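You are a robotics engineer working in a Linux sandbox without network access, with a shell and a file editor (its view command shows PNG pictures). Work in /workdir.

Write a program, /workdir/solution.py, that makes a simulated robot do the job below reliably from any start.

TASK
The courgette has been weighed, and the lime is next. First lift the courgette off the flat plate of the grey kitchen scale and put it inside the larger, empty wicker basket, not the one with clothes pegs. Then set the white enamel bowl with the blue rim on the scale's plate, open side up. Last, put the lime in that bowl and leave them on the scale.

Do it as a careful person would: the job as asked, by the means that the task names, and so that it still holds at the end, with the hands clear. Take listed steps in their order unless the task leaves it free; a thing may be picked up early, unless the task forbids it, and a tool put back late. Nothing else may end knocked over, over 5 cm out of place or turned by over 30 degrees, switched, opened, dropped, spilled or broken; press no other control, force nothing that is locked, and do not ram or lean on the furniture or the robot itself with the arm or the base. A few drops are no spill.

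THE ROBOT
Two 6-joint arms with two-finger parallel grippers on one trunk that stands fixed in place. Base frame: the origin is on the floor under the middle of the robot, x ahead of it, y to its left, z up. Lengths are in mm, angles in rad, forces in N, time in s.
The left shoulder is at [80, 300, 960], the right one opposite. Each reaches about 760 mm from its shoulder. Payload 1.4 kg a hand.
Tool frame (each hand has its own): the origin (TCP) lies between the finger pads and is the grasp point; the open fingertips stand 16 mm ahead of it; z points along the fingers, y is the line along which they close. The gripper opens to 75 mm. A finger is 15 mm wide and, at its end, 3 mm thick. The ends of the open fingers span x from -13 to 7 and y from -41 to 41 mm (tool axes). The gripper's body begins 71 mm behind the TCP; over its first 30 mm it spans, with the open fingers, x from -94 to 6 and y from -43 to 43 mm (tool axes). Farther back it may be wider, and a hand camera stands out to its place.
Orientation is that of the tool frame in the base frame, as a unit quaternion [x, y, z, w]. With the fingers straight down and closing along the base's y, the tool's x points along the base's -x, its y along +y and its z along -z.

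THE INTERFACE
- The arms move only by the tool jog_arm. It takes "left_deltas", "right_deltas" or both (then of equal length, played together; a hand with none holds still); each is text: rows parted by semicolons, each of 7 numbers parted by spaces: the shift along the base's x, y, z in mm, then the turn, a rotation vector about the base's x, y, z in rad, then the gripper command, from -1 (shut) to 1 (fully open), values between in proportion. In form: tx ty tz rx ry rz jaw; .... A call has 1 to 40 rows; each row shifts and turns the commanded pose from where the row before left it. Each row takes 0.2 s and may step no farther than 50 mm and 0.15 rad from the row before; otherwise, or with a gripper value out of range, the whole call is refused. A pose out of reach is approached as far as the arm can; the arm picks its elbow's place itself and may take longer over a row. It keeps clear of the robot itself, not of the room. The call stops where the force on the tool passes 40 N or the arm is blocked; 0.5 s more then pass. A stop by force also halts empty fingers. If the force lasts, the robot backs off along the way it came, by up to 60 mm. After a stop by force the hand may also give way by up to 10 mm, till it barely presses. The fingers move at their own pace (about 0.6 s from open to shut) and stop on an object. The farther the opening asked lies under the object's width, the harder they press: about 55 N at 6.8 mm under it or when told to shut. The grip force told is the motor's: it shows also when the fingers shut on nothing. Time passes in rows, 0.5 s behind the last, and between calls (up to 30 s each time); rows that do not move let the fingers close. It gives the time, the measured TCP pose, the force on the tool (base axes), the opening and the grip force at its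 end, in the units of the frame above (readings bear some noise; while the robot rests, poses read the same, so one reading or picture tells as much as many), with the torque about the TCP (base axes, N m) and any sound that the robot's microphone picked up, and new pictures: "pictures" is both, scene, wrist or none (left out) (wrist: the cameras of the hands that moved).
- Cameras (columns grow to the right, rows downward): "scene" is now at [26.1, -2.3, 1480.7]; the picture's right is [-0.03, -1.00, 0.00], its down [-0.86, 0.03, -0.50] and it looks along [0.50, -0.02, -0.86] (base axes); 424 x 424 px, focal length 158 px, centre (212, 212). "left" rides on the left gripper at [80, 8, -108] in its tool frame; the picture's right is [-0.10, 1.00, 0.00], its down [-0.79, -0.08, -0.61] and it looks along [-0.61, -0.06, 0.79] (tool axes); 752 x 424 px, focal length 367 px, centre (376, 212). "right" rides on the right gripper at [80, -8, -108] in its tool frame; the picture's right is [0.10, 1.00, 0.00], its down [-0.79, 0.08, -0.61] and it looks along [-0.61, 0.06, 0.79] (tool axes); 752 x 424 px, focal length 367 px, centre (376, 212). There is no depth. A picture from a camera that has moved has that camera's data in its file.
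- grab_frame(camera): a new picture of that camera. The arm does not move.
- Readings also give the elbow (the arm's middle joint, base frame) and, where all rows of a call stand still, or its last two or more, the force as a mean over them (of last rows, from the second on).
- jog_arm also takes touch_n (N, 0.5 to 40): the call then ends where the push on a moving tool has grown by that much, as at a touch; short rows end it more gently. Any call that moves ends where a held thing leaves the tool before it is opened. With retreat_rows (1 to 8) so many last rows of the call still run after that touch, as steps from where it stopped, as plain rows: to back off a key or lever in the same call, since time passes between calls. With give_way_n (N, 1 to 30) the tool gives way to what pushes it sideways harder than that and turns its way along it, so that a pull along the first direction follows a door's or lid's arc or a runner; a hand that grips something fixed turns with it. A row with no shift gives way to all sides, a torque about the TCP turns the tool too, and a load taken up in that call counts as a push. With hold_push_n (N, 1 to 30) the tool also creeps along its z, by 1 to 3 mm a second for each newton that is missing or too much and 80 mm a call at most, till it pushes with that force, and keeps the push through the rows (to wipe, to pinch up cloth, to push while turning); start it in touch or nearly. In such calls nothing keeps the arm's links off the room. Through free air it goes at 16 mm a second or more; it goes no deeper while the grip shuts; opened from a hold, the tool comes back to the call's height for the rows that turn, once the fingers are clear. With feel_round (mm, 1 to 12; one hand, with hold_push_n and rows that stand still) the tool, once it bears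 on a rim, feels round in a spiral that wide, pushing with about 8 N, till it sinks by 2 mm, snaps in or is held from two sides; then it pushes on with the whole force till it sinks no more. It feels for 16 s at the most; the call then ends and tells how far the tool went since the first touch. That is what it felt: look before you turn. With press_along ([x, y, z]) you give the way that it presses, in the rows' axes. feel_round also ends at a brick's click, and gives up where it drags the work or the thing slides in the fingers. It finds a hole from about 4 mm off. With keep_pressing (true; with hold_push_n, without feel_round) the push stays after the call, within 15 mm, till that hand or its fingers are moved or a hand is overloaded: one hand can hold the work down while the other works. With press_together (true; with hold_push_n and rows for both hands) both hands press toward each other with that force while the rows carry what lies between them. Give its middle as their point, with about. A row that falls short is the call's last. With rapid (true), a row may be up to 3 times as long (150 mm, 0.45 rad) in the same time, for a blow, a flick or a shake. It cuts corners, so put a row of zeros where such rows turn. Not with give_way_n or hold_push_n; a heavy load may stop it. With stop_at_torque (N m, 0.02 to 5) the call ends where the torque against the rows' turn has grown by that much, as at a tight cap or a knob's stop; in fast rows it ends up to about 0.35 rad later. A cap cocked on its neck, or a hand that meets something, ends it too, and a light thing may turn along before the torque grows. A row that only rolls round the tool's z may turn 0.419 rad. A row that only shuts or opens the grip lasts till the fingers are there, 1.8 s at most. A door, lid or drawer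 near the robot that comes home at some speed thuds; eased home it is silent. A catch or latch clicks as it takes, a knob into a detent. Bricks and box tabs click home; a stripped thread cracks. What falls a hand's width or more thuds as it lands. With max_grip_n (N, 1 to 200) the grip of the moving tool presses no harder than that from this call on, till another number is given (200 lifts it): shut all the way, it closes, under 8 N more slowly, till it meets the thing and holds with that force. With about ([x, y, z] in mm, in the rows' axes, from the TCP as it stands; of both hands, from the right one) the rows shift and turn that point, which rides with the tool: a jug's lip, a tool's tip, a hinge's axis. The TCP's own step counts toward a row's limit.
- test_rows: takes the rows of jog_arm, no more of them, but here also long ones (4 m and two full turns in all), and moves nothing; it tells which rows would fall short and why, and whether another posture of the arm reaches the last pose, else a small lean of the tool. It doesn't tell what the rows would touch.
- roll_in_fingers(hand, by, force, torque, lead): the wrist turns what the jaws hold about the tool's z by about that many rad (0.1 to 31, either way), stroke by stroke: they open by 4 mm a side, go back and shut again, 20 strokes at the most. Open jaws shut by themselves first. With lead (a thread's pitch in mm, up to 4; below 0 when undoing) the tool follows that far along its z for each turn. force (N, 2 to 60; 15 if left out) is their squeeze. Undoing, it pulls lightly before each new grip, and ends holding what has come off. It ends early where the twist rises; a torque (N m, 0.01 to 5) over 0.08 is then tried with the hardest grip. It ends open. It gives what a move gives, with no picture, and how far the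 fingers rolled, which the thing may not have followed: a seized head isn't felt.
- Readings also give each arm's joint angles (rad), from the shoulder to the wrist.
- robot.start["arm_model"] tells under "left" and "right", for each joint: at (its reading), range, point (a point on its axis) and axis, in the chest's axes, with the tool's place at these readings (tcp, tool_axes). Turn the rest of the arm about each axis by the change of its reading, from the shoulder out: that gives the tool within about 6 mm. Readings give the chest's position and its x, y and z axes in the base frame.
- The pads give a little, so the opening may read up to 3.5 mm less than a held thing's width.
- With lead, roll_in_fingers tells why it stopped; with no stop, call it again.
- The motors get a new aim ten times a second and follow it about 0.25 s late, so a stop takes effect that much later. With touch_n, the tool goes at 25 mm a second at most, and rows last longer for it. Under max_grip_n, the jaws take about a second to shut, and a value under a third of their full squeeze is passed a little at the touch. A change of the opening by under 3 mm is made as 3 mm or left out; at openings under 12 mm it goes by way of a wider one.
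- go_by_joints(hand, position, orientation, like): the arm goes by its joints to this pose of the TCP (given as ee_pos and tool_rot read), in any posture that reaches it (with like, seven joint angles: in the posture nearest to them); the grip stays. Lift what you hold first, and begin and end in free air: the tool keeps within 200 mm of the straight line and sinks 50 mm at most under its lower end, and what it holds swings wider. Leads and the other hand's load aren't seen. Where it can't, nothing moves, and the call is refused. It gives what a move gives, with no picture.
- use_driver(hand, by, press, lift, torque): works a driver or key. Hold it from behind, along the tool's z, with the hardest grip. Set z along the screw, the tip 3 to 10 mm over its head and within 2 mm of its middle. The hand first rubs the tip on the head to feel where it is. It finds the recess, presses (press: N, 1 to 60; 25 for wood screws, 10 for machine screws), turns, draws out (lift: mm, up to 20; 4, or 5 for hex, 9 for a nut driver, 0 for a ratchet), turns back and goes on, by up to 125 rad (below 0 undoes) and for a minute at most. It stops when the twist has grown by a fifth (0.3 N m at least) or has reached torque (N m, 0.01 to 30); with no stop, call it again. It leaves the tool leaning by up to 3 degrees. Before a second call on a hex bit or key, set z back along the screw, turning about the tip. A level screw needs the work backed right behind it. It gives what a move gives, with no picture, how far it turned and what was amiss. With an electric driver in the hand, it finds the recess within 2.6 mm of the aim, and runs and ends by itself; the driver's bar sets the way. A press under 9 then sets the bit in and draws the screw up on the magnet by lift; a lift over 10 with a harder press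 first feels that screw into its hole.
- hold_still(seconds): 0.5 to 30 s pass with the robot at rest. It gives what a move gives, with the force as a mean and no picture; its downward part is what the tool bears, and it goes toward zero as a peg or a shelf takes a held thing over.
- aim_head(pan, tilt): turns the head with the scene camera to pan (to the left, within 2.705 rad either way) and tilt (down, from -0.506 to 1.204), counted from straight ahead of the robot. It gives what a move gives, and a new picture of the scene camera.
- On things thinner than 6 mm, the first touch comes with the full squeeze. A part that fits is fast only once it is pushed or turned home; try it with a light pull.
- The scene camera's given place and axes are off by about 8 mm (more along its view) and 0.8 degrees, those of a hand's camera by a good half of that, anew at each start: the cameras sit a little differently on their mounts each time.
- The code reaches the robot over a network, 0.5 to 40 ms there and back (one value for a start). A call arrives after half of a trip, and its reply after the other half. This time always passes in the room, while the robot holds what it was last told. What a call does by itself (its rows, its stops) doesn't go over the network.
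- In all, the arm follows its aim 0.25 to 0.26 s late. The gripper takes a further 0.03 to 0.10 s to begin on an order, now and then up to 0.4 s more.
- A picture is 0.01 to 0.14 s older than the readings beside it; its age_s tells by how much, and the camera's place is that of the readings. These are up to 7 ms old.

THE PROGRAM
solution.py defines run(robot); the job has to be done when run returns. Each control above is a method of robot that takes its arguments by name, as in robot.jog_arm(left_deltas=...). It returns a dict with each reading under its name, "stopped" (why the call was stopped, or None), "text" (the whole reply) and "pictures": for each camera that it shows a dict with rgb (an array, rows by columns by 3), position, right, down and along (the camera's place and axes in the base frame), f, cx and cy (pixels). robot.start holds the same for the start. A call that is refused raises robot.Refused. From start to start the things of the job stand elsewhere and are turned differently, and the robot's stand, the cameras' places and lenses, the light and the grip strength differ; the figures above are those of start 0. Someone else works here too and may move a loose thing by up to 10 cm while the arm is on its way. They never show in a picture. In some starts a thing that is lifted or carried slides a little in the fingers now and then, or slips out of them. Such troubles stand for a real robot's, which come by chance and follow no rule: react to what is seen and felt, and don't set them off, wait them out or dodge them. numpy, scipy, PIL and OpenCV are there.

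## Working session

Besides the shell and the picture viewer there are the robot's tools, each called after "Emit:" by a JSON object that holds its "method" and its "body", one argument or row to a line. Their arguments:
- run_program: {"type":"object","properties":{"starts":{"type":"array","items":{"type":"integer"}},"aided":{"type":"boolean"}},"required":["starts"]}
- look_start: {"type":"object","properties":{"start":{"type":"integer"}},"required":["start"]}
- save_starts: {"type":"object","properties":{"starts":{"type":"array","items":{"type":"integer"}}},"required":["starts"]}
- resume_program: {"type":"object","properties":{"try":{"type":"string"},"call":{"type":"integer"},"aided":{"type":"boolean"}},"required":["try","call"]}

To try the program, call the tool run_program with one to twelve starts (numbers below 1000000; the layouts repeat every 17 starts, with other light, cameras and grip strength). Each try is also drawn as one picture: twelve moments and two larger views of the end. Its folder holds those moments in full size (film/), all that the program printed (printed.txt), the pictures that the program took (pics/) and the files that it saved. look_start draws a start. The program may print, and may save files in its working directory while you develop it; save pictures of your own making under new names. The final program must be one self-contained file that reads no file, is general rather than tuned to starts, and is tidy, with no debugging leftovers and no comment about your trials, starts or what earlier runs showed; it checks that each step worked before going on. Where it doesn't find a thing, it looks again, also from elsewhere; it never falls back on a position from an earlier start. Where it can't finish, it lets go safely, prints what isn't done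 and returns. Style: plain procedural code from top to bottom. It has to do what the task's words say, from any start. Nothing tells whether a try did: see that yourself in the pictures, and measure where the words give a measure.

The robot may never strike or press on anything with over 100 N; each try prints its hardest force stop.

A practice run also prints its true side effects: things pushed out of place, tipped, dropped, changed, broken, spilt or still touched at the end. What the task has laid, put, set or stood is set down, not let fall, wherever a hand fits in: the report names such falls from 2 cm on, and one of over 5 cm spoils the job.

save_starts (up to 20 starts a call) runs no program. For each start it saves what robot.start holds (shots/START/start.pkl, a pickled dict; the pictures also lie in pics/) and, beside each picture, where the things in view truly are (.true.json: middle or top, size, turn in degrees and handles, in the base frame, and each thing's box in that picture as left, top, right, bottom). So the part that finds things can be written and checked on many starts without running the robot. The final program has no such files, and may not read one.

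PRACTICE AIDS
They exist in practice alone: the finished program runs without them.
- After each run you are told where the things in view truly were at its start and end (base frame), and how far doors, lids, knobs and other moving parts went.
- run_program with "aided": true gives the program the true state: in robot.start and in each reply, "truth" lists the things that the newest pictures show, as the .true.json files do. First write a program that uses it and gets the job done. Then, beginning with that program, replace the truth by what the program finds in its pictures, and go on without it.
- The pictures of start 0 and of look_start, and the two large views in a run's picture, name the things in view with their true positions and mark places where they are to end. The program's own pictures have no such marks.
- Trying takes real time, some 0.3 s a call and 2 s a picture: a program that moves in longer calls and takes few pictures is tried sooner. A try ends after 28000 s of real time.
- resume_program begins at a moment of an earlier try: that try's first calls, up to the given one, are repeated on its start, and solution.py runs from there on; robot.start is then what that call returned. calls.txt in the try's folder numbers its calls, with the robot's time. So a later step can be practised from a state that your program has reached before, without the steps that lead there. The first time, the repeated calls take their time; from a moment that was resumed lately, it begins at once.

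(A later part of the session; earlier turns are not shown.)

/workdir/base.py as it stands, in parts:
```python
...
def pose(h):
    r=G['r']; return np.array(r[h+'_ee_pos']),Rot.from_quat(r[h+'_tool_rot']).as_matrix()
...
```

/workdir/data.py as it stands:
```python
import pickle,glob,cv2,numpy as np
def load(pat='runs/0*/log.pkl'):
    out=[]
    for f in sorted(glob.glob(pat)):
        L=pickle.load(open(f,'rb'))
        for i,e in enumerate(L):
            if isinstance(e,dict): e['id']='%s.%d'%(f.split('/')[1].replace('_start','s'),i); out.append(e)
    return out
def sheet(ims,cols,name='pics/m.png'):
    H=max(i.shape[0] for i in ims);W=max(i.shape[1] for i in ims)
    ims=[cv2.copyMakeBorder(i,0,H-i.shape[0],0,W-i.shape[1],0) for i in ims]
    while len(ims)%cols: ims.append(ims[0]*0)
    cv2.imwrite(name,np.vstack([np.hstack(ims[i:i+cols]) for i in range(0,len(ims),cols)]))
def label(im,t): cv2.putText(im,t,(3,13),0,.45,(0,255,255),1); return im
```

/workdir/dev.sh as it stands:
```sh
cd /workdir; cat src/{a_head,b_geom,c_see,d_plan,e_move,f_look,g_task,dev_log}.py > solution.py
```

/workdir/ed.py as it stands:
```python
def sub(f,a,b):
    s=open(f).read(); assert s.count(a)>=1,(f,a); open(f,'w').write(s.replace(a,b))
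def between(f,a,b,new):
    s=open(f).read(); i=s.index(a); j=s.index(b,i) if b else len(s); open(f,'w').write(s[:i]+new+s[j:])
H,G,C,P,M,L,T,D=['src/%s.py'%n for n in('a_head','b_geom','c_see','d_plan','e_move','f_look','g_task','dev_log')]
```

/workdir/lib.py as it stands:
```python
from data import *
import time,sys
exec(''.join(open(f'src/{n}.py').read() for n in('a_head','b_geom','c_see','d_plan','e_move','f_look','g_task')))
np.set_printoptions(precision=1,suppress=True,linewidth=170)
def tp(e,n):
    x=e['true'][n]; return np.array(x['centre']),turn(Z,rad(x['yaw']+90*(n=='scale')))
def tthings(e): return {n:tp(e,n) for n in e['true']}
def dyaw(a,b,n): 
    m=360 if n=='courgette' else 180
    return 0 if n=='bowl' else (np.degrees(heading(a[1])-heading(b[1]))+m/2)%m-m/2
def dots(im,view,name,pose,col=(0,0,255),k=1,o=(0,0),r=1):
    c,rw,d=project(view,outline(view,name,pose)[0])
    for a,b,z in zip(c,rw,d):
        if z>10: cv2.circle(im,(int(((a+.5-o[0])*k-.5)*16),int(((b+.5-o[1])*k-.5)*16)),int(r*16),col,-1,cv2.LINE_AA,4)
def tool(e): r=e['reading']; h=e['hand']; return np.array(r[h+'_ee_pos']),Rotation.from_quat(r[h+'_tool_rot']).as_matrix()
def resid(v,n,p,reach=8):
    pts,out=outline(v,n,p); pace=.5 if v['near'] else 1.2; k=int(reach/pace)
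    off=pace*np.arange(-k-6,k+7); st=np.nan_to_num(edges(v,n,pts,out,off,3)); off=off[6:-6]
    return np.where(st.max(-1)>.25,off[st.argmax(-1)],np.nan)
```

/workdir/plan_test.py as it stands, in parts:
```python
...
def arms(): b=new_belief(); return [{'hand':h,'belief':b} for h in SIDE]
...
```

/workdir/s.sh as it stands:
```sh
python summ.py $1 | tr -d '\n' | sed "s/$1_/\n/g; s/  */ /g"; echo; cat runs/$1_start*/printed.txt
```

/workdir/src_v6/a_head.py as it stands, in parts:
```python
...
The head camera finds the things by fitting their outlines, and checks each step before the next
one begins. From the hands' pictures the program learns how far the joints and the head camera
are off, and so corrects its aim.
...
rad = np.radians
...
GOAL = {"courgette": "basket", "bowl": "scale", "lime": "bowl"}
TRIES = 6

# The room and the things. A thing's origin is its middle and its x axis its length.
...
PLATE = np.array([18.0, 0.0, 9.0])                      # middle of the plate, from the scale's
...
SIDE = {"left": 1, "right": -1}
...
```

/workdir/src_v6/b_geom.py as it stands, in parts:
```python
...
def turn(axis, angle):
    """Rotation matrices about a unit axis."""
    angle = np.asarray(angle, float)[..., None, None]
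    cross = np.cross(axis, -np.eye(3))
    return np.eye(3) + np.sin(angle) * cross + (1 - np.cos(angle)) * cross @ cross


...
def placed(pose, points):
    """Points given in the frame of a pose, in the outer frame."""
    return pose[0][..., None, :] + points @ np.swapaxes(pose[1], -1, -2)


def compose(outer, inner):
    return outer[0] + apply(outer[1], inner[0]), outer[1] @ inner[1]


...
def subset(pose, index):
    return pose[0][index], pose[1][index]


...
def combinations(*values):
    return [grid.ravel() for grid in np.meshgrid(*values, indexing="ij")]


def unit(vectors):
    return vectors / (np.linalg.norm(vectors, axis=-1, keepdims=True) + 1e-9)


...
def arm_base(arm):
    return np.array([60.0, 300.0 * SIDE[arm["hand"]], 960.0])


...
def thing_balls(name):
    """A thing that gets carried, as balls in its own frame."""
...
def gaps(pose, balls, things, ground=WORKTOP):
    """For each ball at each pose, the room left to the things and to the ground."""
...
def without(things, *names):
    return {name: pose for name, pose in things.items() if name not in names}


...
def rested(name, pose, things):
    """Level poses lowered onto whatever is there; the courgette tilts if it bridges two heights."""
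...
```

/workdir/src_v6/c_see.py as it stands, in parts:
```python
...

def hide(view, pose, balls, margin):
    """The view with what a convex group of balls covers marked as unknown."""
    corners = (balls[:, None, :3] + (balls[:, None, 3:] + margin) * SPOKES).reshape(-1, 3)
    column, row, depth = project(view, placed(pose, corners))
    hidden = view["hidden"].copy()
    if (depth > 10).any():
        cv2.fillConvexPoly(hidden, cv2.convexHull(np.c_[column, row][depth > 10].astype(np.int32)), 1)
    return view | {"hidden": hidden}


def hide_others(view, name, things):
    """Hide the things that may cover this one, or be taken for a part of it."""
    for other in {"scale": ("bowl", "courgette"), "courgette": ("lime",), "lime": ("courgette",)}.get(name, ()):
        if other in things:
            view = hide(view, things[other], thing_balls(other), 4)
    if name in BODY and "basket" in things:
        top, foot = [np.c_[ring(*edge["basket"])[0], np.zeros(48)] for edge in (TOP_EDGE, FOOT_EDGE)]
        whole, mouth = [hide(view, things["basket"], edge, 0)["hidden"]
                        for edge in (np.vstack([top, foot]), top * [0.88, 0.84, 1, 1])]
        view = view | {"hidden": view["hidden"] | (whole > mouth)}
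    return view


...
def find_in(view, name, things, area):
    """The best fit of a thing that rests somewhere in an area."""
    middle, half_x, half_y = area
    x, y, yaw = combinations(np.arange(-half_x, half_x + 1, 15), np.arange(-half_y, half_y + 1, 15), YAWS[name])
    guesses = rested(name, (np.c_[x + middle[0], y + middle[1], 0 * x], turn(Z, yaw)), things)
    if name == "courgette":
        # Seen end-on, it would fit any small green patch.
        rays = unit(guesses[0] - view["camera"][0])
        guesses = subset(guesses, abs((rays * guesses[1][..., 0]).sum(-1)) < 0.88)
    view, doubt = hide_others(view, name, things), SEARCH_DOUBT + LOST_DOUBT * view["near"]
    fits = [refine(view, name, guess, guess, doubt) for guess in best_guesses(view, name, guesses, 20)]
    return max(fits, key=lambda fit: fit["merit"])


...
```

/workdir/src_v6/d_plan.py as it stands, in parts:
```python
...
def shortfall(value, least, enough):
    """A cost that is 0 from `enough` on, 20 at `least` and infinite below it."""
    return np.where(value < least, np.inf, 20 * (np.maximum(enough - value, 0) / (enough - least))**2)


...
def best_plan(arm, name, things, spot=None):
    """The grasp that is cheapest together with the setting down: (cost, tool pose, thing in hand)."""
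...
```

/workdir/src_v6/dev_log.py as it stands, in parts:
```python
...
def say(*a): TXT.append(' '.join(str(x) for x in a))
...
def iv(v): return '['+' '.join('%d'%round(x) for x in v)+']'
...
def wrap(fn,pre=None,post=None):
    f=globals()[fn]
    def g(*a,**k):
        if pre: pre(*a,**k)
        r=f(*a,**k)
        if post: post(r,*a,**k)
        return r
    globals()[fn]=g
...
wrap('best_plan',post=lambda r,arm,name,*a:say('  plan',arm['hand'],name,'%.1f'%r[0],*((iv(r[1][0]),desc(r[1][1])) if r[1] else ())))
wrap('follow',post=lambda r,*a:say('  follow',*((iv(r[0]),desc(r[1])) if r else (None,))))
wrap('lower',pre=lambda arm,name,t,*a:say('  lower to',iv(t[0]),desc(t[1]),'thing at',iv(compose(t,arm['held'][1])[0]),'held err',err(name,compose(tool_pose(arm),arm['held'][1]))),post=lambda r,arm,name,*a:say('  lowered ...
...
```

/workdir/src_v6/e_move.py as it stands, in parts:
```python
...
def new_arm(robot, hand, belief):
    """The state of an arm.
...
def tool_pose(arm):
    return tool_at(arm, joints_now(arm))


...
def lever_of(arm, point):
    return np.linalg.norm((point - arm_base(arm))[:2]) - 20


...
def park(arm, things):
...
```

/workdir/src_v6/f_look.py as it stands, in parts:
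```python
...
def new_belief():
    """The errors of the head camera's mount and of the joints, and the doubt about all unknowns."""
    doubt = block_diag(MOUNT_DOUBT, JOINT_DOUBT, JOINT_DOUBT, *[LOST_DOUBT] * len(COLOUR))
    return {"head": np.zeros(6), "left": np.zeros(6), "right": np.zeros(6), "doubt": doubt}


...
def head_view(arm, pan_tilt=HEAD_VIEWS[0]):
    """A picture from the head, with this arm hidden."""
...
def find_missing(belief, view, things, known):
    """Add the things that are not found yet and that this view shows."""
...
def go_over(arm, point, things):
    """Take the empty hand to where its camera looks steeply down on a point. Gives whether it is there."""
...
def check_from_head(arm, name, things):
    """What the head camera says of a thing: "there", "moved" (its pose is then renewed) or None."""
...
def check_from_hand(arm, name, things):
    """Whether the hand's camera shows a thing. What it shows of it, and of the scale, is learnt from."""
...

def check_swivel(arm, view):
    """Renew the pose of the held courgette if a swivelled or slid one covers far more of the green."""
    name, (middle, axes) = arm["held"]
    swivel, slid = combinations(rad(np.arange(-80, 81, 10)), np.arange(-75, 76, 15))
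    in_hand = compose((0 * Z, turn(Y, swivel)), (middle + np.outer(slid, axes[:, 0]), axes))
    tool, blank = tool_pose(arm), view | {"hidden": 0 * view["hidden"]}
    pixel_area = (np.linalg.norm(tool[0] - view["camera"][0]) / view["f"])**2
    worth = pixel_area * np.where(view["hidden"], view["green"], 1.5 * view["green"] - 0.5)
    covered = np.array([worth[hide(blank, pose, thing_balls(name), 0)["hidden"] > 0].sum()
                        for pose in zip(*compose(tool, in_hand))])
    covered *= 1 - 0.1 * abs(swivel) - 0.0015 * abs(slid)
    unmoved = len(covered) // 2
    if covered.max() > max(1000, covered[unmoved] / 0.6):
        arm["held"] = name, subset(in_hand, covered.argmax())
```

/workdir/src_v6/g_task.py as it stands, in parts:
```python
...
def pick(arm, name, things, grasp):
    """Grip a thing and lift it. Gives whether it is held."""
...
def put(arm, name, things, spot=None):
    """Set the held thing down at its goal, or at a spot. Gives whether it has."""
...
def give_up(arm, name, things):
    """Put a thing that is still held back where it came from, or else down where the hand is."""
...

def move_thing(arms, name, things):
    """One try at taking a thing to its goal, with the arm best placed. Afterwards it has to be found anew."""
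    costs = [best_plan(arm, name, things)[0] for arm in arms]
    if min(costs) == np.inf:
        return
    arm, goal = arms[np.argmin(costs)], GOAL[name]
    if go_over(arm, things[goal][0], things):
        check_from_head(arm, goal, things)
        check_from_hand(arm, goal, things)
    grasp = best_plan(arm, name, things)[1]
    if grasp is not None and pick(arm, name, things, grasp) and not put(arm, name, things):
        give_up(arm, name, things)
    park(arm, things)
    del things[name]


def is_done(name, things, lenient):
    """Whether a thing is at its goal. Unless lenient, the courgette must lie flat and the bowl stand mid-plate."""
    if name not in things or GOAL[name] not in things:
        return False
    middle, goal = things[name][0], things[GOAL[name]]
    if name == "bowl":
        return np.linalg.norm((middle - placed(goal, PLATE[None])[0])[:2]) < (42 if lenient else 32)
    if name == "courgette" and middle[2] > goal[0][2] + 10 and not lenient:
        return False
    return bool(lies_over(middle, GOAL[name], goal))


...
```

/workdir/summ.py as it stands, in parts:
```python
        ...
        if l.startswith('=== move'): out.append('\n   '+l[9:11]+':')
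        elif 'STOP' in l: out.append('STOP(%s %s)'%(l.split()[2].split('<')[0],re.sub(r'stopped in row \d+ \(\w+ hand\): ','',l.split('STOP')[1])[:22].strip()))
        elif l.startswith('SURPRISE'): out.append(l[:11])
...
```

Emit:
{"method": "run_program", "body": {
  "starts": [3002,3003,3004,3006,3011],
  "aided": true
}}

```text
start 3002: the program ran to its end; ended at 234 s after 129 calls; force stops 0; side effects: none; picture: runs/025_start3002/film.png
truly, at the start (base frame, mm): courgette middle [600.0, 2.0, 966.0], turned -90.0 degrees; mending basket middle [612.0, -251.0, 965.0], turned -96.0 degrees; enamel bowl middle [588.0, 349.0, 961.0], turned -48.0 degrees; kitchen scale pan top [608.0, 2.0, 943.0], turned -90.0 degrees; lime middle [557.0, 171.0, 948.0], turned 82.0 degrees; kitchen scale middle [590.0, 2.0, 934.0], turned -90.0 degrees; card laundry ticket middle [760.0, 310.0, 925.0], turned -90.0 degrees; cells drawer middle [767.0, 295.0, 772.0], slid to 0.0 (shut 0.0, open 460.0); pegs drawer middle [767.0, -360.0, 772.0], slid to 0.2 (shut 0.0, open 460.0); laundry pod middle [784.0, -170.0, 933.0], turned -76.0 degrees; card laundry ticket middle [820.0, 310.0, 925.0], turned -95.0 degrees
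truly, at the end (base frame, mm): courgette middle [625.0, -254.0, 954.0], turned -120.0 degrees; mending basket middle [615.0, -248.0, 965.0], turned -96.0 degrees; enamel bowl middle [608.0, 0.0, 979.0], turned -65.0 degrees; kitchen scale pan top [608.0, 2.0, 943.0], turned -90.0 degrees; lime middle [623.0, -9.0, 970.0], turned -13.0 degrees; rechargeable cell middle [561.0, 591.0, 932.0], turned -96.0 degrees
truly, parts that move: cells drawer slides from 0 (shut) to 460 (open) mm: 0 at the start, 0 to 0 on the way, 0 at the end; pegs drawer slides from 0 (shut) to 460 (open) mm: 0.2 at the start, 0.2 to 0.2 on the way, 0.2 at the end; peg leg ck turns from 0 (shut) to 17 (open) degrees: -0 at the start, -0 to -0 on the way, -0 at the end; peg leg cl turns from 0 (shut) to 17 (open) degrees: -0 at the start, -0 to -0 on the way, -0 at the end; peg leg cn turns from 0 (shut) to 17 (open) degrees: -0 at the start, -0 to -0 on the way, -0 at the end; kitchen scale tare button slides from 0 (shut) to 2 (open) mm: -0 at the start, -0 to -0 on the way, -0 at the end; moisture meter switch turns from 0 (shut) to 36 (open) degrees: -0 at the start, -0 to -0 on the way, -0 at the end; pods drawer slides from 0 (shut) to 460 (open) mm: 0 at the start, 0 to 0 on the way, 0 at the end

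start 3003: the program ran to its end; ended at 234 s after 130 calls; force stops 0; side effects: none; picture: runs/025_start3003/film.png
truly, at the start (base frame, mm): courgette middle [575.0, 0.0, 966.0], turned -90.0 degrees; mending basket middle [546.0, -280.0, 965.0], turned 50.0 degrees; enamel bowl middle [515.0, 384.0, 961.0], turned 149.0 degrees; kitchen scale pan top [583.0, 0.0, 943.0], turned -90.0 degrees; lime middle [547.0, 167.0, 948.0], turned -140.0 degrees; kitchen scale middle [565.0, 0.0, 934.0], turned -90.0 degrees; rechargeable cell middle [511.0, 641.0, 932.0], turned -96.0 degrees; card laundry ticket middle [710.0, 360.0, 925.0], turned -90.0 degrees; pegs drawer middle [717.0, -310.0, 772.0], slid to 0.2 (shut 0.0, open 460.0); cells drawer middle [717.0, 345.0, 772.0], slid to 0.0 (shut 0.0, open 460.0); rechargeable cell middle [561.0, 641.0, 932.0], turned -89.0 degrees
truly, at the end (base frame, mm): courgette middle [545.0, -282.0, 954.0], turned -155.0 degrees; mending basket middle [546.0, -280.0, 965.0], turned 50.0 degrees; enamel bowl middle [581.0, 4.0, 979.0], turned 149.0 degrees; kitchen scale pan top [583.0, 0.0, 943.0], turned -90.0 degrees; lime middle [598.0, 5.0, 970.0], turned 162.0 degrees; rechargeable cell middle [511.0, 641.0, 932.0], turned -96.0 degrees; rechargeable cell middle [561.0, 641.0, 932.0], turned -89.0 degrees
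truly, parts that move: pegs drawer slides from 0 (shut) to 460 (open) mm: 0.2 at the start, 0.2 to 0.2 on the way, 0.2 at the end; cells drawer slides from 0 (shut) to 460 (open) mm: 0 at the start, 0 to 0 on the way, 0 at the end; kitchen scale tare button slides from 0 (shut) to 2 (open) mm: -0 at the start, -0 to -0 on the way, -0 at the end; moisture meter switch turns from 0 (shut) to 36 (open) degrees: -0 at the start, -0 to -0 on the way, -0 at the end; peg leg ck turns from 0 (shut) to 17 (open) degrees: -0 at the start, -0 to -0 on the way, -0 at the end; peg leg cn turns from 0 (shut) to 17 (open) degrees: -0 at the start, -0 to -0 on the way, -0 at the end; peg leg cl turns from 0 (shut) to 17 (open) degrees: -0 at the start, -0 to -0 on the way, -0 at the end; peg leg co turns from 0 (shut) to 17 (open) degrees: -0 at the start, -0 to -0 on the way, -0 at the end

start 3004: the program ran to its end; ended at 230 s after 128 calls; force stops 0; side effects: none; picture: runs/025_start3004/film.png
truly, at the start (base frame, mm): courgette middle [500.0, -21.0, 966.0], turned -90.0 degrees; mending basket middle [506.0, -352.0, 965.0], turned -19.0 degrees; enamel bowl middle [504.0, 432.0, 961.0], turned 26.0 degrees; kitchen scale pan top [508.0, -21.0, 943.0], turned -90.0 degrees; lime middle [414.0, 169.0, 948.0], turned 179.0 degrees; kitchen scale middle [490.0, -21.0, 934.0], turned -90.0 degrees; card laundry ticket middle [660.0, 310.0, 925.0], turned -90.0 degrees; laundry pod middle [684.0, -170.0, 933.0], turned -76.0 degrees; cells drawer middle [667.0, 295.0, 772.0], slid to 0.0 (shut 0.0, open 460.0); pegs drawer middle [667.0, -360.0, 772.0], slid to 0.2 (shut 0.0, open 460.0); leak alarm middle [483.0, 750.0, 938.0], turned -90.0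 degrees; card laundry ticket middle [720.0, 310.0, 925.0], turned -95.0 degrees
truly, at the end (base frame, mm): courgette middle [511.0, -353.0, 954.0], turned -173.0 degrees; mending basket middle [508.0, -351.0, 965.0], turned -19.0 degrees; enamel bowl middle [521.0, -25.0, 979.0], turned 24.0 degrees; kitchen scale pan top [508.0, -21.0, 943.0], turned -90.0 degrees; lime middle [546.0, -34.0, 970.0], turned 162.0 degrees; rechargeable cell middle [461.0, 591.0, 932.0], turned -96.0 degrees; rechargeable cell middle [511.0, 591.0, 932.0], turned -89.0 degrees; leak alarm middle [483.0, 750.0, 938.0], turned -90.0 degrees
truly, parts that move: cells drawer slides from 0 (shut) to 460 (open) mm: 0 at the start, 0 to 0 on the way, 0 at the end; pegs drawer slides from 0 (shut) to 460 (open) mm: 0.2 at the start, 0.2 to 0.2 on the way, 0.2 at the end; peg leg ck turns from 0 (shut) to 17 (open) degrees: -0 at the start, -0 to -0 on the way, -0 at the end; peg leg cn turns from 0 (shut) to 17 (open) degrees: -0 at the start, -0 to -0 on the way, -0 at the end; kitchen scale tare button slides from 0 (shut) to 2 (open) mm: -0 at the start, -0 to -0 on the way, -0 at the end; peg leg cl turns from 0 (shut) to 17 (open) degrees: -0 at the start, -0 to -0 on the way, -0 at the end; moisture meter switch turns from 0 (shut) to 36 (open) degrees: -0 at the start, -0 to -0 on the way, -0 at the end; peg leg co turns from 0 (shut) to 17 (open) degrees: -0 at the start, -0 to -0 on the way, -0 at the end

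start 3006: the program ran to its end; ended at 191 s after 98 calls; force stops 0; side effects: none; picture: runs/025_start3006/film.png
truly, at the start (base frame, mm): courgette middle [600.0, -95.0, 966.0], turned -90.0 degrees; mending basket middle [566.0, -341.0, 965.0], turned -7.0 degrees; enamel bowl middle [562.0, 330.0, 961.0], turned -168.0 degrees; kitchen scale pan top [608.0, -95.0, 943.0], turned -90.0 degrees; lime middle [638.0, 85.0, 948.0], turned 24.0 degrees; kitchen scale middle [590.0, -95.0, 934.0], turned -90.0 degrees; rechargeable cell middle [561.0, 591.0, 932.0], turned -96.0 degrees; rechargeable cell middle [611.0, 591.0, 932.0], turned -89.0 degrees
truly, at the end (base frame, mm): courgette middle [573.0, -357.0, 955.0], turned -157.0 degrees; mending basket middle [566.0, -341.0, 965.0], turned -7.0 degrees; enamel bowl middle [618.0, -100.0, 979.0], turned 179.0 degrees; lime middle [621.0, -134.0, 970.0], turned -17.0 degrees; rechargeable cell middle [561.0, 591.0, 932.0], turned -96.0 degrees
truly, parts that move: peg leg cn turns from 0 (shut) to 17 (open) degrees: -0 at the start, -0 to -0 on the way, -0 at the end; peg leg co turns from 0 (shut) to 17 (open) degrees: -0 at the start, -0 to -0 on the way, -0 at the end; pegs drawer slides from 0 (shut) to 460 (open) mm: 0.2 at the start, 0.2 to 0.2 on the way, 0.2 at the end; kitchen scale tare button slides from 0 (shut) to 2 (open) mm: -0 at the start, -0 to -0 on the way, -0 at the end; peg leg ck turns from 0 (shut) to 17 (open) degrees: -0 at the start, -0 to -0 on the way, -0 at the end; peg leg cl turns from 0 (shut) to 17 (open) degrees: -0 at the start, -0 to -0 on the way, -0 at the end; moisture meter switch turns from 0 (shut) to 36 (open) degrees: -0 at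 the start, -0 to -0 on the way, -0 at the end; cells drawer slides from 0 (shut) to 460 (open) mm: 0 at the start, 0 to 0 on the way, 0 at the end

start 3011: the program ran to its end; ended at 319 s after 164 calls; force stops 0; side effects: none; picture: runs/025_start3011/film.png
truly, at the start (base frame, mm): courgette middle [650.0, 43.0, 966.0], turned -90.0 degrees; mending basket middle [635.0, -298.0, 965.0], turned 30.0 degrees; enamel bowl middle [676.0, 450.0, 961.0], turned 3.0 degrees; kitchen scale pan top [658.0, 43.0, 943.0], turned -90.0 degrees; lime middle [546.0, 179.0, 948.0], turned -113.0 degrees; kitchen scale middle [640.0, 43.0, 934.0], turned -90.0 degrees; card laundry ticket middle [810.0, 360.0, 925.0], turned -90.0 degrees; cells drawer middle [817.0, 345.0, 772.0], slid to 0.0 (shut 0.0, open 460.0)
truly, at the end (base frame, mm): courgette middle [654.0, -303.0, 954.0], turned -117.0 degrees; mending basket middle [635.0, -293.0, 965.0], turned 31.0 degrees; enamel bowl middle [654.0, 35.0, 979.0], turned -45.0 degrees; kitchen scale pan top [658.0, 43.0, 943.0], turned -90.0 degrees; lime middle [678.0, 34.0, 970.0], turned 156.0 degrees
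truly, parts that move: cells drawer slides from 0 (shut) to 460 (open) mm: 0 at the start, 0 to 0 on the way, 0 at the end; pegs drawer slides from 0 (shut) to 460 (open) mm: 0.2 at the start, 0.2 to 0.2 on the way, 0.2 at the end; peg leg ck turns from 0 (shut) to 17 (open) degrees: -0 at the start, -0 to -0 on the way, -0 at the end; peg leg cn turns from 0 (shut) to 17 (open) degrees: -0 at the start, -0 to -0 on the way, -0 at the end; peg leg cl turns from 0 (shut) to 17 (open) degrees: -0 at the start, -0 to -0 on the way, -0 at the end; peg leg co turns from 0 (shut) to 17 (open) degrees: -0 at the start, -0 to -0 on the way, -0 at the end; kitchen scale tare button slides from 0 (shut) to 2 (open) mm: -0 at the start, -0 to -0 on the way, -0 at the end; button press ram slides from 0 (shut) to 64 (open) mm: 0 at the start, 0 to 0 on the way, 0 at the end
```

```bash
cd /workdir && bash dev.sh; bash s.sh 025; for d in runs/025*; do echo $d; sed -n '/FORCED/,$p' $d/log.txt | grep -A1 "FORCED\|SURVEY" | grep -o "FORCED.*\|li\[[^]]*\]" | tr '\n' ' '; echo; done
```

```text
start3002 co: op43.4 low-2 e[-18 -5 6] z956 t3 rel L[-3 9 0]0.60 bo: op2.7 low2 e[-8 -3 1] z984 t6 rel li: op46.3 rel li: op43.2 low-3 e[-16 1 -2] z978 t63 rel
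start3003 co: op42.1 unseen low-2 e[5 5 6] z955 t17 rel L[17 3 0]0.76 bo: op2.7 low3 e[-1 -9 2] z984 t5 rel li: op43.7 rel li: op44.1 low-11 e[1 0 -4] z972 t31 rel
start3004 co: op41.0 unseen low9 e[-6 3 10] z959 t18 rel L[0 -1 0]0.53 bo: op2.8 low5 e[-14 -2 3] z981 t2 rel li: op44.2 rel li: op42.1 low-1 e[-12 0 -3] z973 t79 rel
start3006 co: op40.8 unseen low2 e[-4 -5 7] z958 t14 rel L[10 2 -1]0.68 bo: op6.5 low4 e[-10 -2 4] z992 t15 rel li: li: li: li: op44.5 rel
start3011 co: op40.8 slid29/0 low33 e[10 22 0] z982 t22 slid45/10 unseen low26 e[-11 -10 17] z986 t21 rel L[1 -11 5]0.69 co: op40.8 low19 e[-3 1 1] z978 t16 rel L[1 -1 0]0.61 bo: op7.8 low4 e[-2 5 2] z985 t7 rel li: op45.2 rel li: op43.4 slid5/20 low1 e[-3 -1 -7] z987 t47 rel
runs/025_start3002
FORCED DROP 7 li[670 202 948] li[-6 -6 0] li[670 202 948] li[-11 -1 1] li[623 -9 970] 
runs/025_start3003
FORCED DROP 5 li[555 128 948] li[-1 -4 0] li[555 128 948] li[-4 -2 1] li[598 5 970] 
runs/025_start3004
FORCED DROP 6 li[467 129 948] li[-5 -3 0] li[467 129 948] li[-9 -1 1] li[546 -34 970] 
runs/025_start3006
FORCED DROP 8 li[621 -134 970] li[-7 -8 1] li[621 -134 970] 
runs/025_start3011
FORCED DROP 7 li[607 262 948] li[-3 -5 0] li[607 262 948] li[-5 -2 1] li[678 34 970] 
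```

```bash
cd /workdir; grep -c FORCED solution.py; sed -n '/=== move lime/,$p' runs/025_start3006/log.txt | grep -v "lift<\|slide<\|settle<\|near hand sc\|true co" | cut -c1-140 | head -40
```

```text
0
=== move lime
  plan left lime inf
  plan right lime inf
SURVEY ba[-3 -4 0] bo[5 -8 0] sc[-4 -6 0] co[11 3 -1] li[2 -3 0]
=== move lime
  plan left lime inf
  plan right lime inf
SURVEY ba[-4 -4 0] bo[5 -8 0] sc[-4 -6 0] co[-32 21 -1] li[2 -3 0]
=== move lime
  plan left lime inf
  plan right lime inf
SURVEY ba[-4 -3 0] bo[5 -8 0] sc[-3 -6 0] co[-32 22 -1] li[2 -4 0]
=== move lime
  plan left lime inf
  plan right lime 52.1 [633 80 950] tilt 57 lean  25 slant  53
153.7 r travel<go_over 26 [544 -161 1121] lag [0 -3 1] op 61.5 0 li[638 85 948] y24 t0 
    near head bo[5 -8 -1] y0 t0 agr 0.58 mer 0.58
    near hand bo[-5 -9 11] y-0 t2 agr 0.74 mer 0.73
    hand True bias [-7 3 10 17 11 6] ba[-5 -3 0] bo[-5 -9 0] sc[-4 -5 0] co[-33 22 -1] li[0 -4 0]
  plan right lime 51.0 [632 79 950] tilt 57 lean  25 slant  53
160.1 r travel<line_up 21 [574 52 999] lag [0 -3 8] op 74.5 0 li[638 85 948] y24 t0 
    near head li[0 -4 0] y11 t0 agr 0.00 mer 0.00
    head says None li[0 -4 0]
    near hand li[-13 -6 0] y28 t8 agr 0.91 mer 0.87
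    hand True bias [-13 1 4 19 12 12] ba[-7 -4 0] bo[-5 -12 0] sc[-6 -7 0] co[-35 21 -1] li[-6 -7 0]
  follow [625 77 950] tilt 57 lean  25 slant  53
    near head li[-6 -7 0] y27 t0 agr 0.00 mer 0.00
    head says None li[-6 -7 0]
    near hand li[-12 -8 1] y29 t6 agr 0.85 mer 0.78
    hand True bias [-15 0 2 23 13 13] ba[-8 -4 0] bo[-7 -12 0] sc[-7 -7 -1] co[-36 21 -1] li[-9 -8 0]
  follow [623 75 950] tilt 57 lean  25 slant  53
169.6 r set_fingers<pick 3 [625 80 955] lag [1 1 10] op 44.5 15 li[639 97 948] y19 t28 
    grip li[-10 -12 3] y28 t0 dip0 in hand [4 1 8] was [1 0 5] turned 0 mer 0.61 0.62 li[635 94 963] y19 t28
174.0 r travel<hover 8 [615 -40 1085] lag [7 74 16] op 44.5 15 li[632 -22 1080] y17 t40 
175.1 r travel<hover 2 [610 -85 1088] lag [1 29 19] op 74.8 0 li[611 -138 971] y-14 t81 
180.8 r travel<hover 3 [610 -87 1087] lag [1 27 19] op 0.0 0 li[621 -134 970] y-17 t97 
FORCED DROP 8
182.4 r set_fingers<let_go 3 [610 -87 1087] lag [0 0 0] op 68.3 0 li[621 -134 970] y-17 t97 
188.7 r travel<park 22 [150 -631 1096] lag [0 -6 7] op 68.3 0 li[621 -134 970] y-17 t97 
SURVEY ba[-8 -4 0] bo[0 -10 0] sc[-8 -8 0] co[6 3 -1] li[-7 -8 1]
```

```bash
cd /workdir && sed -n '/set_fingers<pick/,/SURVEY/p' runs/025_start3011/log.txt | grep -v "slide<\|settle<\|near hand sc\|true co" | cut -c1-150 | head -42
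```

```text
 44.9 r set_fingers<pick 3 [654 40 978] lag [5 0 15] op 40.8 18 co[663 45 966] y-101 t2 
 47.6 r lift<pick 8 [643 35 982] lag [-4 -4 -37] op 40.6 18 co[653 39 967] y-101 t0 
    grip co[1 28 12] y-102 t6 dip-6 in hand [-16 0 30] was [3 0 7] turned 0 mer co[653 39 967] y-101 t0
 52.5 r travel<hover 21 [581 -325 1121] lag [1 -1 -24] op 40.6 18 co[594 -320 1112] y-122 t10 
    grip co[9 21 0] y-123 t5 dip5 in hand [-16 0 30] was [-16 0 30] turned 0 mer co[595 -319 1117] y-122 t10
    near head ba[-5 -2 2] y29 t0 agr 0.70 mer 0.68
    grip co[9 21 0] y-123 t5 dip5 in hand [-16 0 30] was [-16 0 30] turned 0 mer co[595 -319 1117] y-122 t10
    near hand ba[-4 -2 -6] y30 t1 agr 0.23 mer 0.19
    hand True bias [3 -11 4 11 -19 0] ba[-3 -2 0] bo[11 2 0] sc[8 -1 -1] li[4 0 0]
 56.5 r travel<hover 5 [573 -322 1137] lag [-6 2 -13] op 40.6 17 co[584 -320 1124] y-122 t10 
  lower to [613 -328 961] tilt 39 lean -14 slant  36 thing at [631 -302 947] held err co[11 23 4]
 61.0 r lift<lower 13 [613 -331 1000] lag [-7 0 -7] op 40.6 18 co[622 -327 986] y-121 t24 
 63.6 r lift<lower 7 [622 -331 994] lag [-1 0 23] op 40.6 18 co[630 -327 982] y-120 t22 
  lowered 33 held err co[10 22 0] co[630 -327 982] y-120 t22 ba[635 -298 965] y30 t0
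 65.5 r lift<put 7 [618 -330 998] lag [-2 1 -23] op 40.6 18 co[626 -327 983] y-120 t22 
 68.0 r travel<hover 9 [577 -326 1131] lag [-3 -3 -17] op 40.6 18 co[587 -325 1117] y-125 t14 
    grip co[-15 -13 10] y-128 t14 dip14 in hand [12 0 -6] was [-16 0 30] turned 10 mer co[595 -325 1114] y-125 t14
    near head ba[-7 0 5] y29 t0 agr 0.73 mer 0.71
    grip co[-15 -13 10] y-128 t14 dip14 in hand [12 0 -6] was [12 0 -6] turned 0 mer co[595 -325 1114] y-125 t14
    near hand ba[0 -2 3] y30 t1 agr 0.08 mer 0.08
    hand False bias [3 -11 4 11 -19 0] ba[-2 -1 0] bo[11 2 0] sc[8 -1 -1] li[4 0 0]
 72.6 r travel<hover 7 [587 -291 1151] lag [-7 -3 -11] op 40.6 18 co[599 -291 1138] y-119 t33 
  lower to [633 -288 975] tilt 31 lean -26 slant  18 thing at [631 -302 977] held err co[-13 -14 15]
 76.9 r lift<lower 13 [632 -287 1019] lag [-8 -2 -3] op 40.6 18 co[641 -286 1004] y-112 t35 
 79.3 r lift<lower 7 [641 -291 1001] lag [-2 -6 20] op 40.6 18 co[650 -294 986] y-102 t21 
  lowered 26 held err co[-11 -10 17] co[650 -294 986] y-102 t21 ba[635 -294 965] y30 t0
 80.5 r lift<let_go 3 [640 -291 1002] lag [-2 -6 6] op 40.6 18 co[650 -294 986] y-102 t21 
 82.3 r set_fingers<let_go 3 [640 -291 1002] lag [-2 -7 6] op 62.4 0 co[650 -294 986] y-103 t20 
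 89.3 r travel<park 25 [152 -625 1086] lag [2 0 -3] op 62.4 0 co[650 -294 986] y-103 t20 
 98.2 r travel<go_over 17 [560 -252 1126] lag [0 0 2] op 62.4 0 co[650 -294 986] y-103 t20 
    near hand ba[-2 0 10] y28 t1 agr 0.54 mer 0.46
    hand True bias [3 -9 9 10 -16 1] ba[-4 0 0] bo[11 3 0] sc[3 0 0] co[-8 15 5] li[3 1 0]
102.8 r travel<park 17 [153 -626 1088] lag [2 -1 -1] op 62.4 0 co[650 -294 986] y-103 t20 
    LOOKED co[1 -11 5] agr 0.75 mer 0.69 co[650 -294 986] y-103 t20
SURVEY ba[-4 0 0] bo[11 3 0] sc[3 0 0] co[1 -11 5] li[3 1 0]
129.5 r set_fingers<pick 3 [649 -298 991] lag [-1 -1 6] op 40.8 18 co[652 -294 987] y-100 t22 
131.5 r lift<pick 7 [639 -298 1004] lag [-6 0 -29] op 40.8 18 co[643 -294 997] y-100 t22 
    grip co[-1 0 3] y-105 t26 dip26 in hand [6 0 2] was [6 0 2] turned 0 mer co[643 -294 997] y-100 t22
134.3 r travel<hover 10 [589 -306 1140] lag [-5 -1 -16] op 40.8 18 co[593 -303 1134] y-114 t17 
    grip co[0 2 3] y-120 t18 dip15 in hand [6 0 2] was [6 0 2] turned 0 mer co[603 -303 1128] y-115 t17
    near head ba[-8 -3 3] y30 t0 agr 0.61 mer 0.57
    grip co[0 2 3] y-120 t18 dip15 in hand [6 0 2] was [6 0 2] turned 0 mer co[603 -303 1128] y-115 t17
```

```bash
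cd /workdir && cat > t_swivel.py <<'E'
from lib import *
import lib
def study(e):
    arm=dict(e['arm'],reading=e['reading']); near=e['kind']=='close'
    return arm,near
rows=[];ims=[]
for pat in sys.argv[1:]:
  L=load(pat); prev=None
  for e in L:
    if not e['arm']['held'] or e['arm']['held'][0]!='courgette': continue
    class Rb:
        def aim_head(s,**k): return {'pictures':{'scene':e['pic']}}
        def grab_frame(s,camera): return {'pictures':{camera:e['pic']}}
    arm=dict(e['arm'],reading=e['reading'],robot=Rb()); near=e['kind']=='close'
    view=(hand_view if near else head_view)(arm)
    name,(middle,axes)=arm['held']
    swivel, slid = combinations(rad(np.arange(-80, 81, 10)), np.arange(-75, 76, 15))
    in_hand = compose((0 * Z, turn(Y, swivel)), (middle + np.outer(slid, axes[:, 0]), axes))
    tool, blank = tool_pose(arm), view | {"hidden": 0 * view["hidden"]}
    pa = (np.linalg.norm(tool[0] - view["camera"][0]) / view["f"])**2
    worth = pa * np.where(view["hidden"], view["green"], 1.5 * view["green"] - 0.5)
    cov = np.array([worth[hide(blank, pose, thing_balls(name), 0)["hidden"] > 0].sum() for pose in zip(*compose(tool, in_hand))])
    cov *= 1 - 0.1 * abs(swivel) - 0.0015 * abs(slid); u=len(cov)//2; b=cov.argmax()
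    ray=unit(compose(tool,arm['held'][1])[0]-view['camera'][0]); ax=tool[1]@axes[:,0]
    r=cov[u]/cov[b]
    if r<.85: print(e['id'],e['kind'],e['who'][:11],'un %.0f best %.0f r %.2f'%(cov[u],cov[b],r),'sw %.0f sl %d'%(np.degrees(swivel[b]),slid[b]),'endon %.2f'%(ray@ax))
    if r<.6 and len(ims)<4:
        im=e['pic']['rgb'][...,::-1].copy()
        for i,c in((u,(0,255,255)),(b,(0,0,255))):
            cv2.drawContours(im,cv2.findContours(hide(blank,subset(compose(tool,in_hand),i),thing_balls(name),0)['hidden'],cv2.RETR_LIST,cv2.CHAIN_APPROX_NONE)[0],-1,c,1)
        ims+=[label(cv2.resize(im,(564,318)),e['id']),cv2.resize(cv2.cvtColor((255*view['green']).astype(np.uint8),cv2.COLOR_GRAY2BGR),(564,318))]
if ims: sheet(ims,2)
E
timeout 560 python t_swivel.py 'runs/025*/log.pkl' 'runs/02[034]*/log.pkl' 'runs/018*/log.pkl'
```

```text
025s3006.8 head check_from_ un 4299 best 5088 r 0.84 sw -10 sl 0 endon -0.33
025s3011.7 close pick un 747 best 1278 r 0.58 sw 0 sl -30 endon -0.99
025s3011.8 head check_from_ un 2248 best 3184 r 0.71 sw 10 sl 30 endon -0.11
025s3011.10 head check_from_ un 958 best 2695 r 0.36 sw 10 sl 45 endon -0.11
025s3011.11 close check_from_ un -1054 best 510 r -2.07 sw 0 sl -45 endon -1.00
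025s3011.21 close pick un 1048 best 1341 r 0.78 sw 10 sl -60 endon 0.50
020s2008.7 close pick un 422 best 614 r 0.69 sw 0 sl -15 endon -0.99
020s2008.10 close check_from_ un 754 best 905 r 0.83 sw 0 sl -15 endon -0.99
023s3011.14 close pick un 332 best 625 r 0.53 sw 0 sl -30 endon -0.99
023s3011.16 close check_from_ un 68 best 470 r 0.15 sw 0 sl -45 endon -0.99
018s2008.7 close pick un -230 best 145 r -1.58 sw 0 sl -75 endon -0.99
```

View /workdir/pics/m.png

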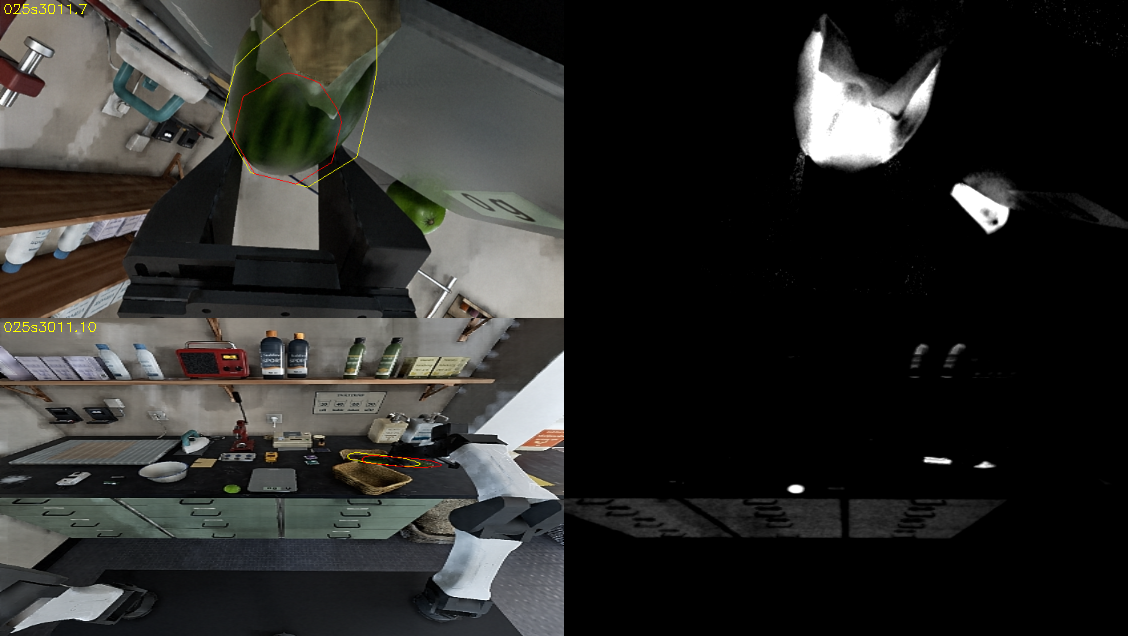

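```bash
cd /workdir && python - <<'E'
from ed import *
sub(C,'''        # Seen end-on, it would fit any small green patch.
        rays = unit(guesses[0] - view["camera"][0])
        guesses = subset(guesses, abs((rays * guesses[1][..., 0]).sum(-1)) < 0.88)
''','''        # Seen end-on, it would fit any small green patch.
        guesses = subset(guesses, end_on(view, guesses) < 0.88)
''')
sub(C,'''def hide(view, pose, balls, margin):''','''def end_on(view, pose):
    """The cosine of the angle between a thing's length and the line of sight."""
    return abs((unit(pose[0] - view["camera"][0]) * pose[1][..., 0]).sum(-1))


def hide(view, pose, balls, margin):''')
sub(C,'''def hide_others(view, name, things):''','''def covered_by(view, name, pose, margin=0):
    """The pixels that a thing would cover."""
    return hide(view | {"hidden": 0 * view["hidden"]}, pose, thing_balls(name), margin)["hidden"] > 0


def hide_others(view, name, things):''')
between(L,'def check_swivel',None,'''def check_swivel(arm, view):
    """Renew the pose of the held courgette if a swivelled or slid one covers far more of the green."""
    name, (middle, axes) = arm["held"]
    tool = tool_pose(arm)
    if end_on(view, compose(tool, (middle, axes))) > 0.95:
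        return
    swivel, slid = combinations(rad(np.arange(-80, 81, 10)), np.arange(-75, 76, 15))
    in_hand = compose((0 * Z, turn(Y, swivel)), (middle + np.outer(slid, axes[:, 0]), axes))
    pixel_area = (np.linalg.norm(tool[0] - view["camera"][0]) / view["f"])**2
    worth = pixel_area * np.where(view["hidden"], view["green"], 1.5 * view["green"] - 0.5)
    green = np.array([worth[covered_by(view, name, pose)].sum() for pose in zip(*compose(tool, in_hand))])
    green *= 1 - 0.1 * abs(swivel) - 0.0015 * abs(slid)
    unmoved = len(green) // 2
    if green.max() > max(1000, green[unmoved] / 0.6):
        arm["held"] = name, subset(in_hand, green.argmax())
''')
sub(M,'''    return np.linalg.norm((point - arm_base(arm))[:2]) - 20''','''    return np.linalg.norm((point - arm_base(arm))[..., :2], axis=-1) - 20''')
between(T,'def move_thing','def is_done','''def free_spots(arms, name, things):
    """A few poses on bare worktop beside the scale, as near to both arms as may be."""
    x, y, yaw = combinations([-50, -10], np.arange(-260, 261, 20), rad([-40, 0, 40]) if name == "courgette" else 0)
    spots = rested(name, (things["scale"][0] + np.c_[x, y, 0 * x], turn(Z, yaw)), {})
    view = head_view(arms[0])
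    clutter = np.array([view["light"][covered_by(view, name, spot, 10)].std() for spot in zip(*spots)])
    room = gaps(spots, thing_balls(name), without(things, name), 0).min(-1)
    cost = np.max([lever_of(arm, spots[0]) for arm in arms], 0) + 100 * clutter + shortfall(room, 25, 60)
    return [subset(spots, i) for i in np.argsort(cost)[:4] if np.isfinite(cost[i])]


def choose_arm(arms, name, things):
    """The best way to move a thing on: (cost, arm, spot).

    The spot is None if the arm goes all the way; else it sets the thing down there for the other arm.
    """
    ways = [(best_plan(arm, name, things)[0], arm, None) for arm in arms]
    if min(way[0] for way in ways) > HAND_OVER_COST and "scale" in things:
        for spot in free_spots(arms, name, things):
            for first, second in (arms, arms[::-1]):
                cost = HAND_OVER_COST + best_plan(second, name, things | {name: spot})[0]
                if np.isfinite(cost):
                    ways.append((cost + best_plan(first, name, things, spot)[0], first, spot))
    return min(ways, key=lambda way: way[0])


def move_thing(arms, name, things):
    """One try at taking a thing to its goal, or on its way. Afterwards it has to be found anew."""
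    cost, arm, spot = choose_arm(arms, name, things)
    if cost == np.inf:
        return
    goal = GOAL[name]
    if spot is None and go_over(arm, things[goal][0], things):
        check_from_head(arm, goal, things)
        check_from_hand(arm, goal, things)
    grasp = best_plan(arm, name, things, spot)[1]
    if grasp is not None and pick(arm, name, things, grasp) and not put(arm, name, things, spot):
        give_up(arm, name, things)
    park(arm, things)
    del things[name]


''')
sub(H,'TRIES = 6\n','TRIES = 7\nHAND_OVER_COST = 35.0\n')
sub(D,"wrap('follow'","wrap('choose_arm',post=lambda r,*a:say('  CHOSE %.1f'%r[0],r[1]['hand'],'RELAY '+iv(r[2][0]) if r[2] else ''))\nwrap('follow'")
sub('summ.py',"        elif 'STOP' in l:","        elif 'RELAY' in l: out.append(l[6:])\n        elif l.startswith('CHOSE inf'): out.append('NOWAY')\n        elif 'STOP' in l:")
E
bash dev.sh; cat > t_relay.py <<'E'
from lib import *
from multiprocessing import Pool
cv2.setNumThreads(1)
L=[e for e in load('runs/02[345]*/log.pkl') if e.get('who')=='survey' and e['kind']=='head']
first={};last={}
for e in L:
    k=int(e['id'].split('s')[1].split('.')[0])%17
    if e['id'].endswith('.0'): first.setdefault(k,e)
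def one(k):
    e=first[k]
    class Rb:
        start=e['reading']
        def aim_head(s,**k): return {'pictures':{'scene':e['pic']}}
    b=new_belief(); arms=[new_arm(Rb(),h,b) for h in SIDE]
    th={}; find_missing(b,head_view(arms[0]),th,{})
    t0=time.process_time(); r=choose_arm(arms,'courgette',th)
    out='%2d co %.0f %s'%(k,r[0],'RELAY' if r[2] else '')
    th['courgette']=th['basket']; th['bowl']=(placed(th['scale'],PLATE[None])[0]+35.5*Z,np.eye(3))
    for d in ([0,0],[15,-15],[15,15]):
        for dl in ([0,0],[60,40]):
            t=dict(th,bowl=(th['bowl'][0]+[*d,0],np.eye(3)),lime=(th['lime'][0]+[*dl,0],th['lime'][1]))
            r=choose_arm(arms,'lime',t); out+=' | %.0f%s%s'%(r[0],r[1]['hand'][0],(r[2][0]-th['scale'][0])[:2].astype(int) if r[2] else '')
    return out+'  %.0fs'%(time.process_time()-t0)
with Pool(2) as P:
    for o in P.map(one,sorted(first)): print(o)
E
timeout 570 python t_relay.py
```

```text
 0 co 21  | 7r | 14l | 6r | 21l | 8r | 15l  5s
 1 co 26  | 9r | 19r | 9r | 19r | 10r | 20r  4s
 2 co 47  | 23l | 22l | 35l | 35l | 31l | 30l  16s
 3 co 15  | 25l | 35l | 33r | 48l | 24l | 35l  9s
 4 co 17  | 19l | 21l | 31l | 33l | 25l | 24l  4s
 5 co 19  | 8l | 9l | 11l | 12l | 9l | 9l  4s
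 6 co 23  | 7r | 8r | 8r | 9r | 8r | 9r  5s
 7 co 7  | 12r | 26l | 12r | 35r | 12r | 27l  7s
 8 co 18  | 4l | 4l | 6l | 6l | 5l | 5l  5s
 9 co 10  | 16r | 22l | 16r | 37l | 16r | 23l  7s
10 co 41  | 16l | 17l | 30l | 31l | 19l | 20l  4s
11 co 14  | 10l | 11l | 13l | 14l | 11l | 11l  4s
12 co 8  | 3l | 3l | 5l | 5l | 3l | 3l  6s
13 co 28  | 10l | 11l | 12l | 13l | 11l | 11l  4s
14 co 21  | 51l[-50 160] | 71l[-50 160] | 52l[-50 160] | 71l[-50 160] | 53l[-50 160] | 72l[-50 160]  12s
15 co 6  | 6r | 6l | 6r | 7l | 6r | 6l  6s
16 co 28  | 10l | 11l | 13l | 13l | 11l | 11l  4s
```

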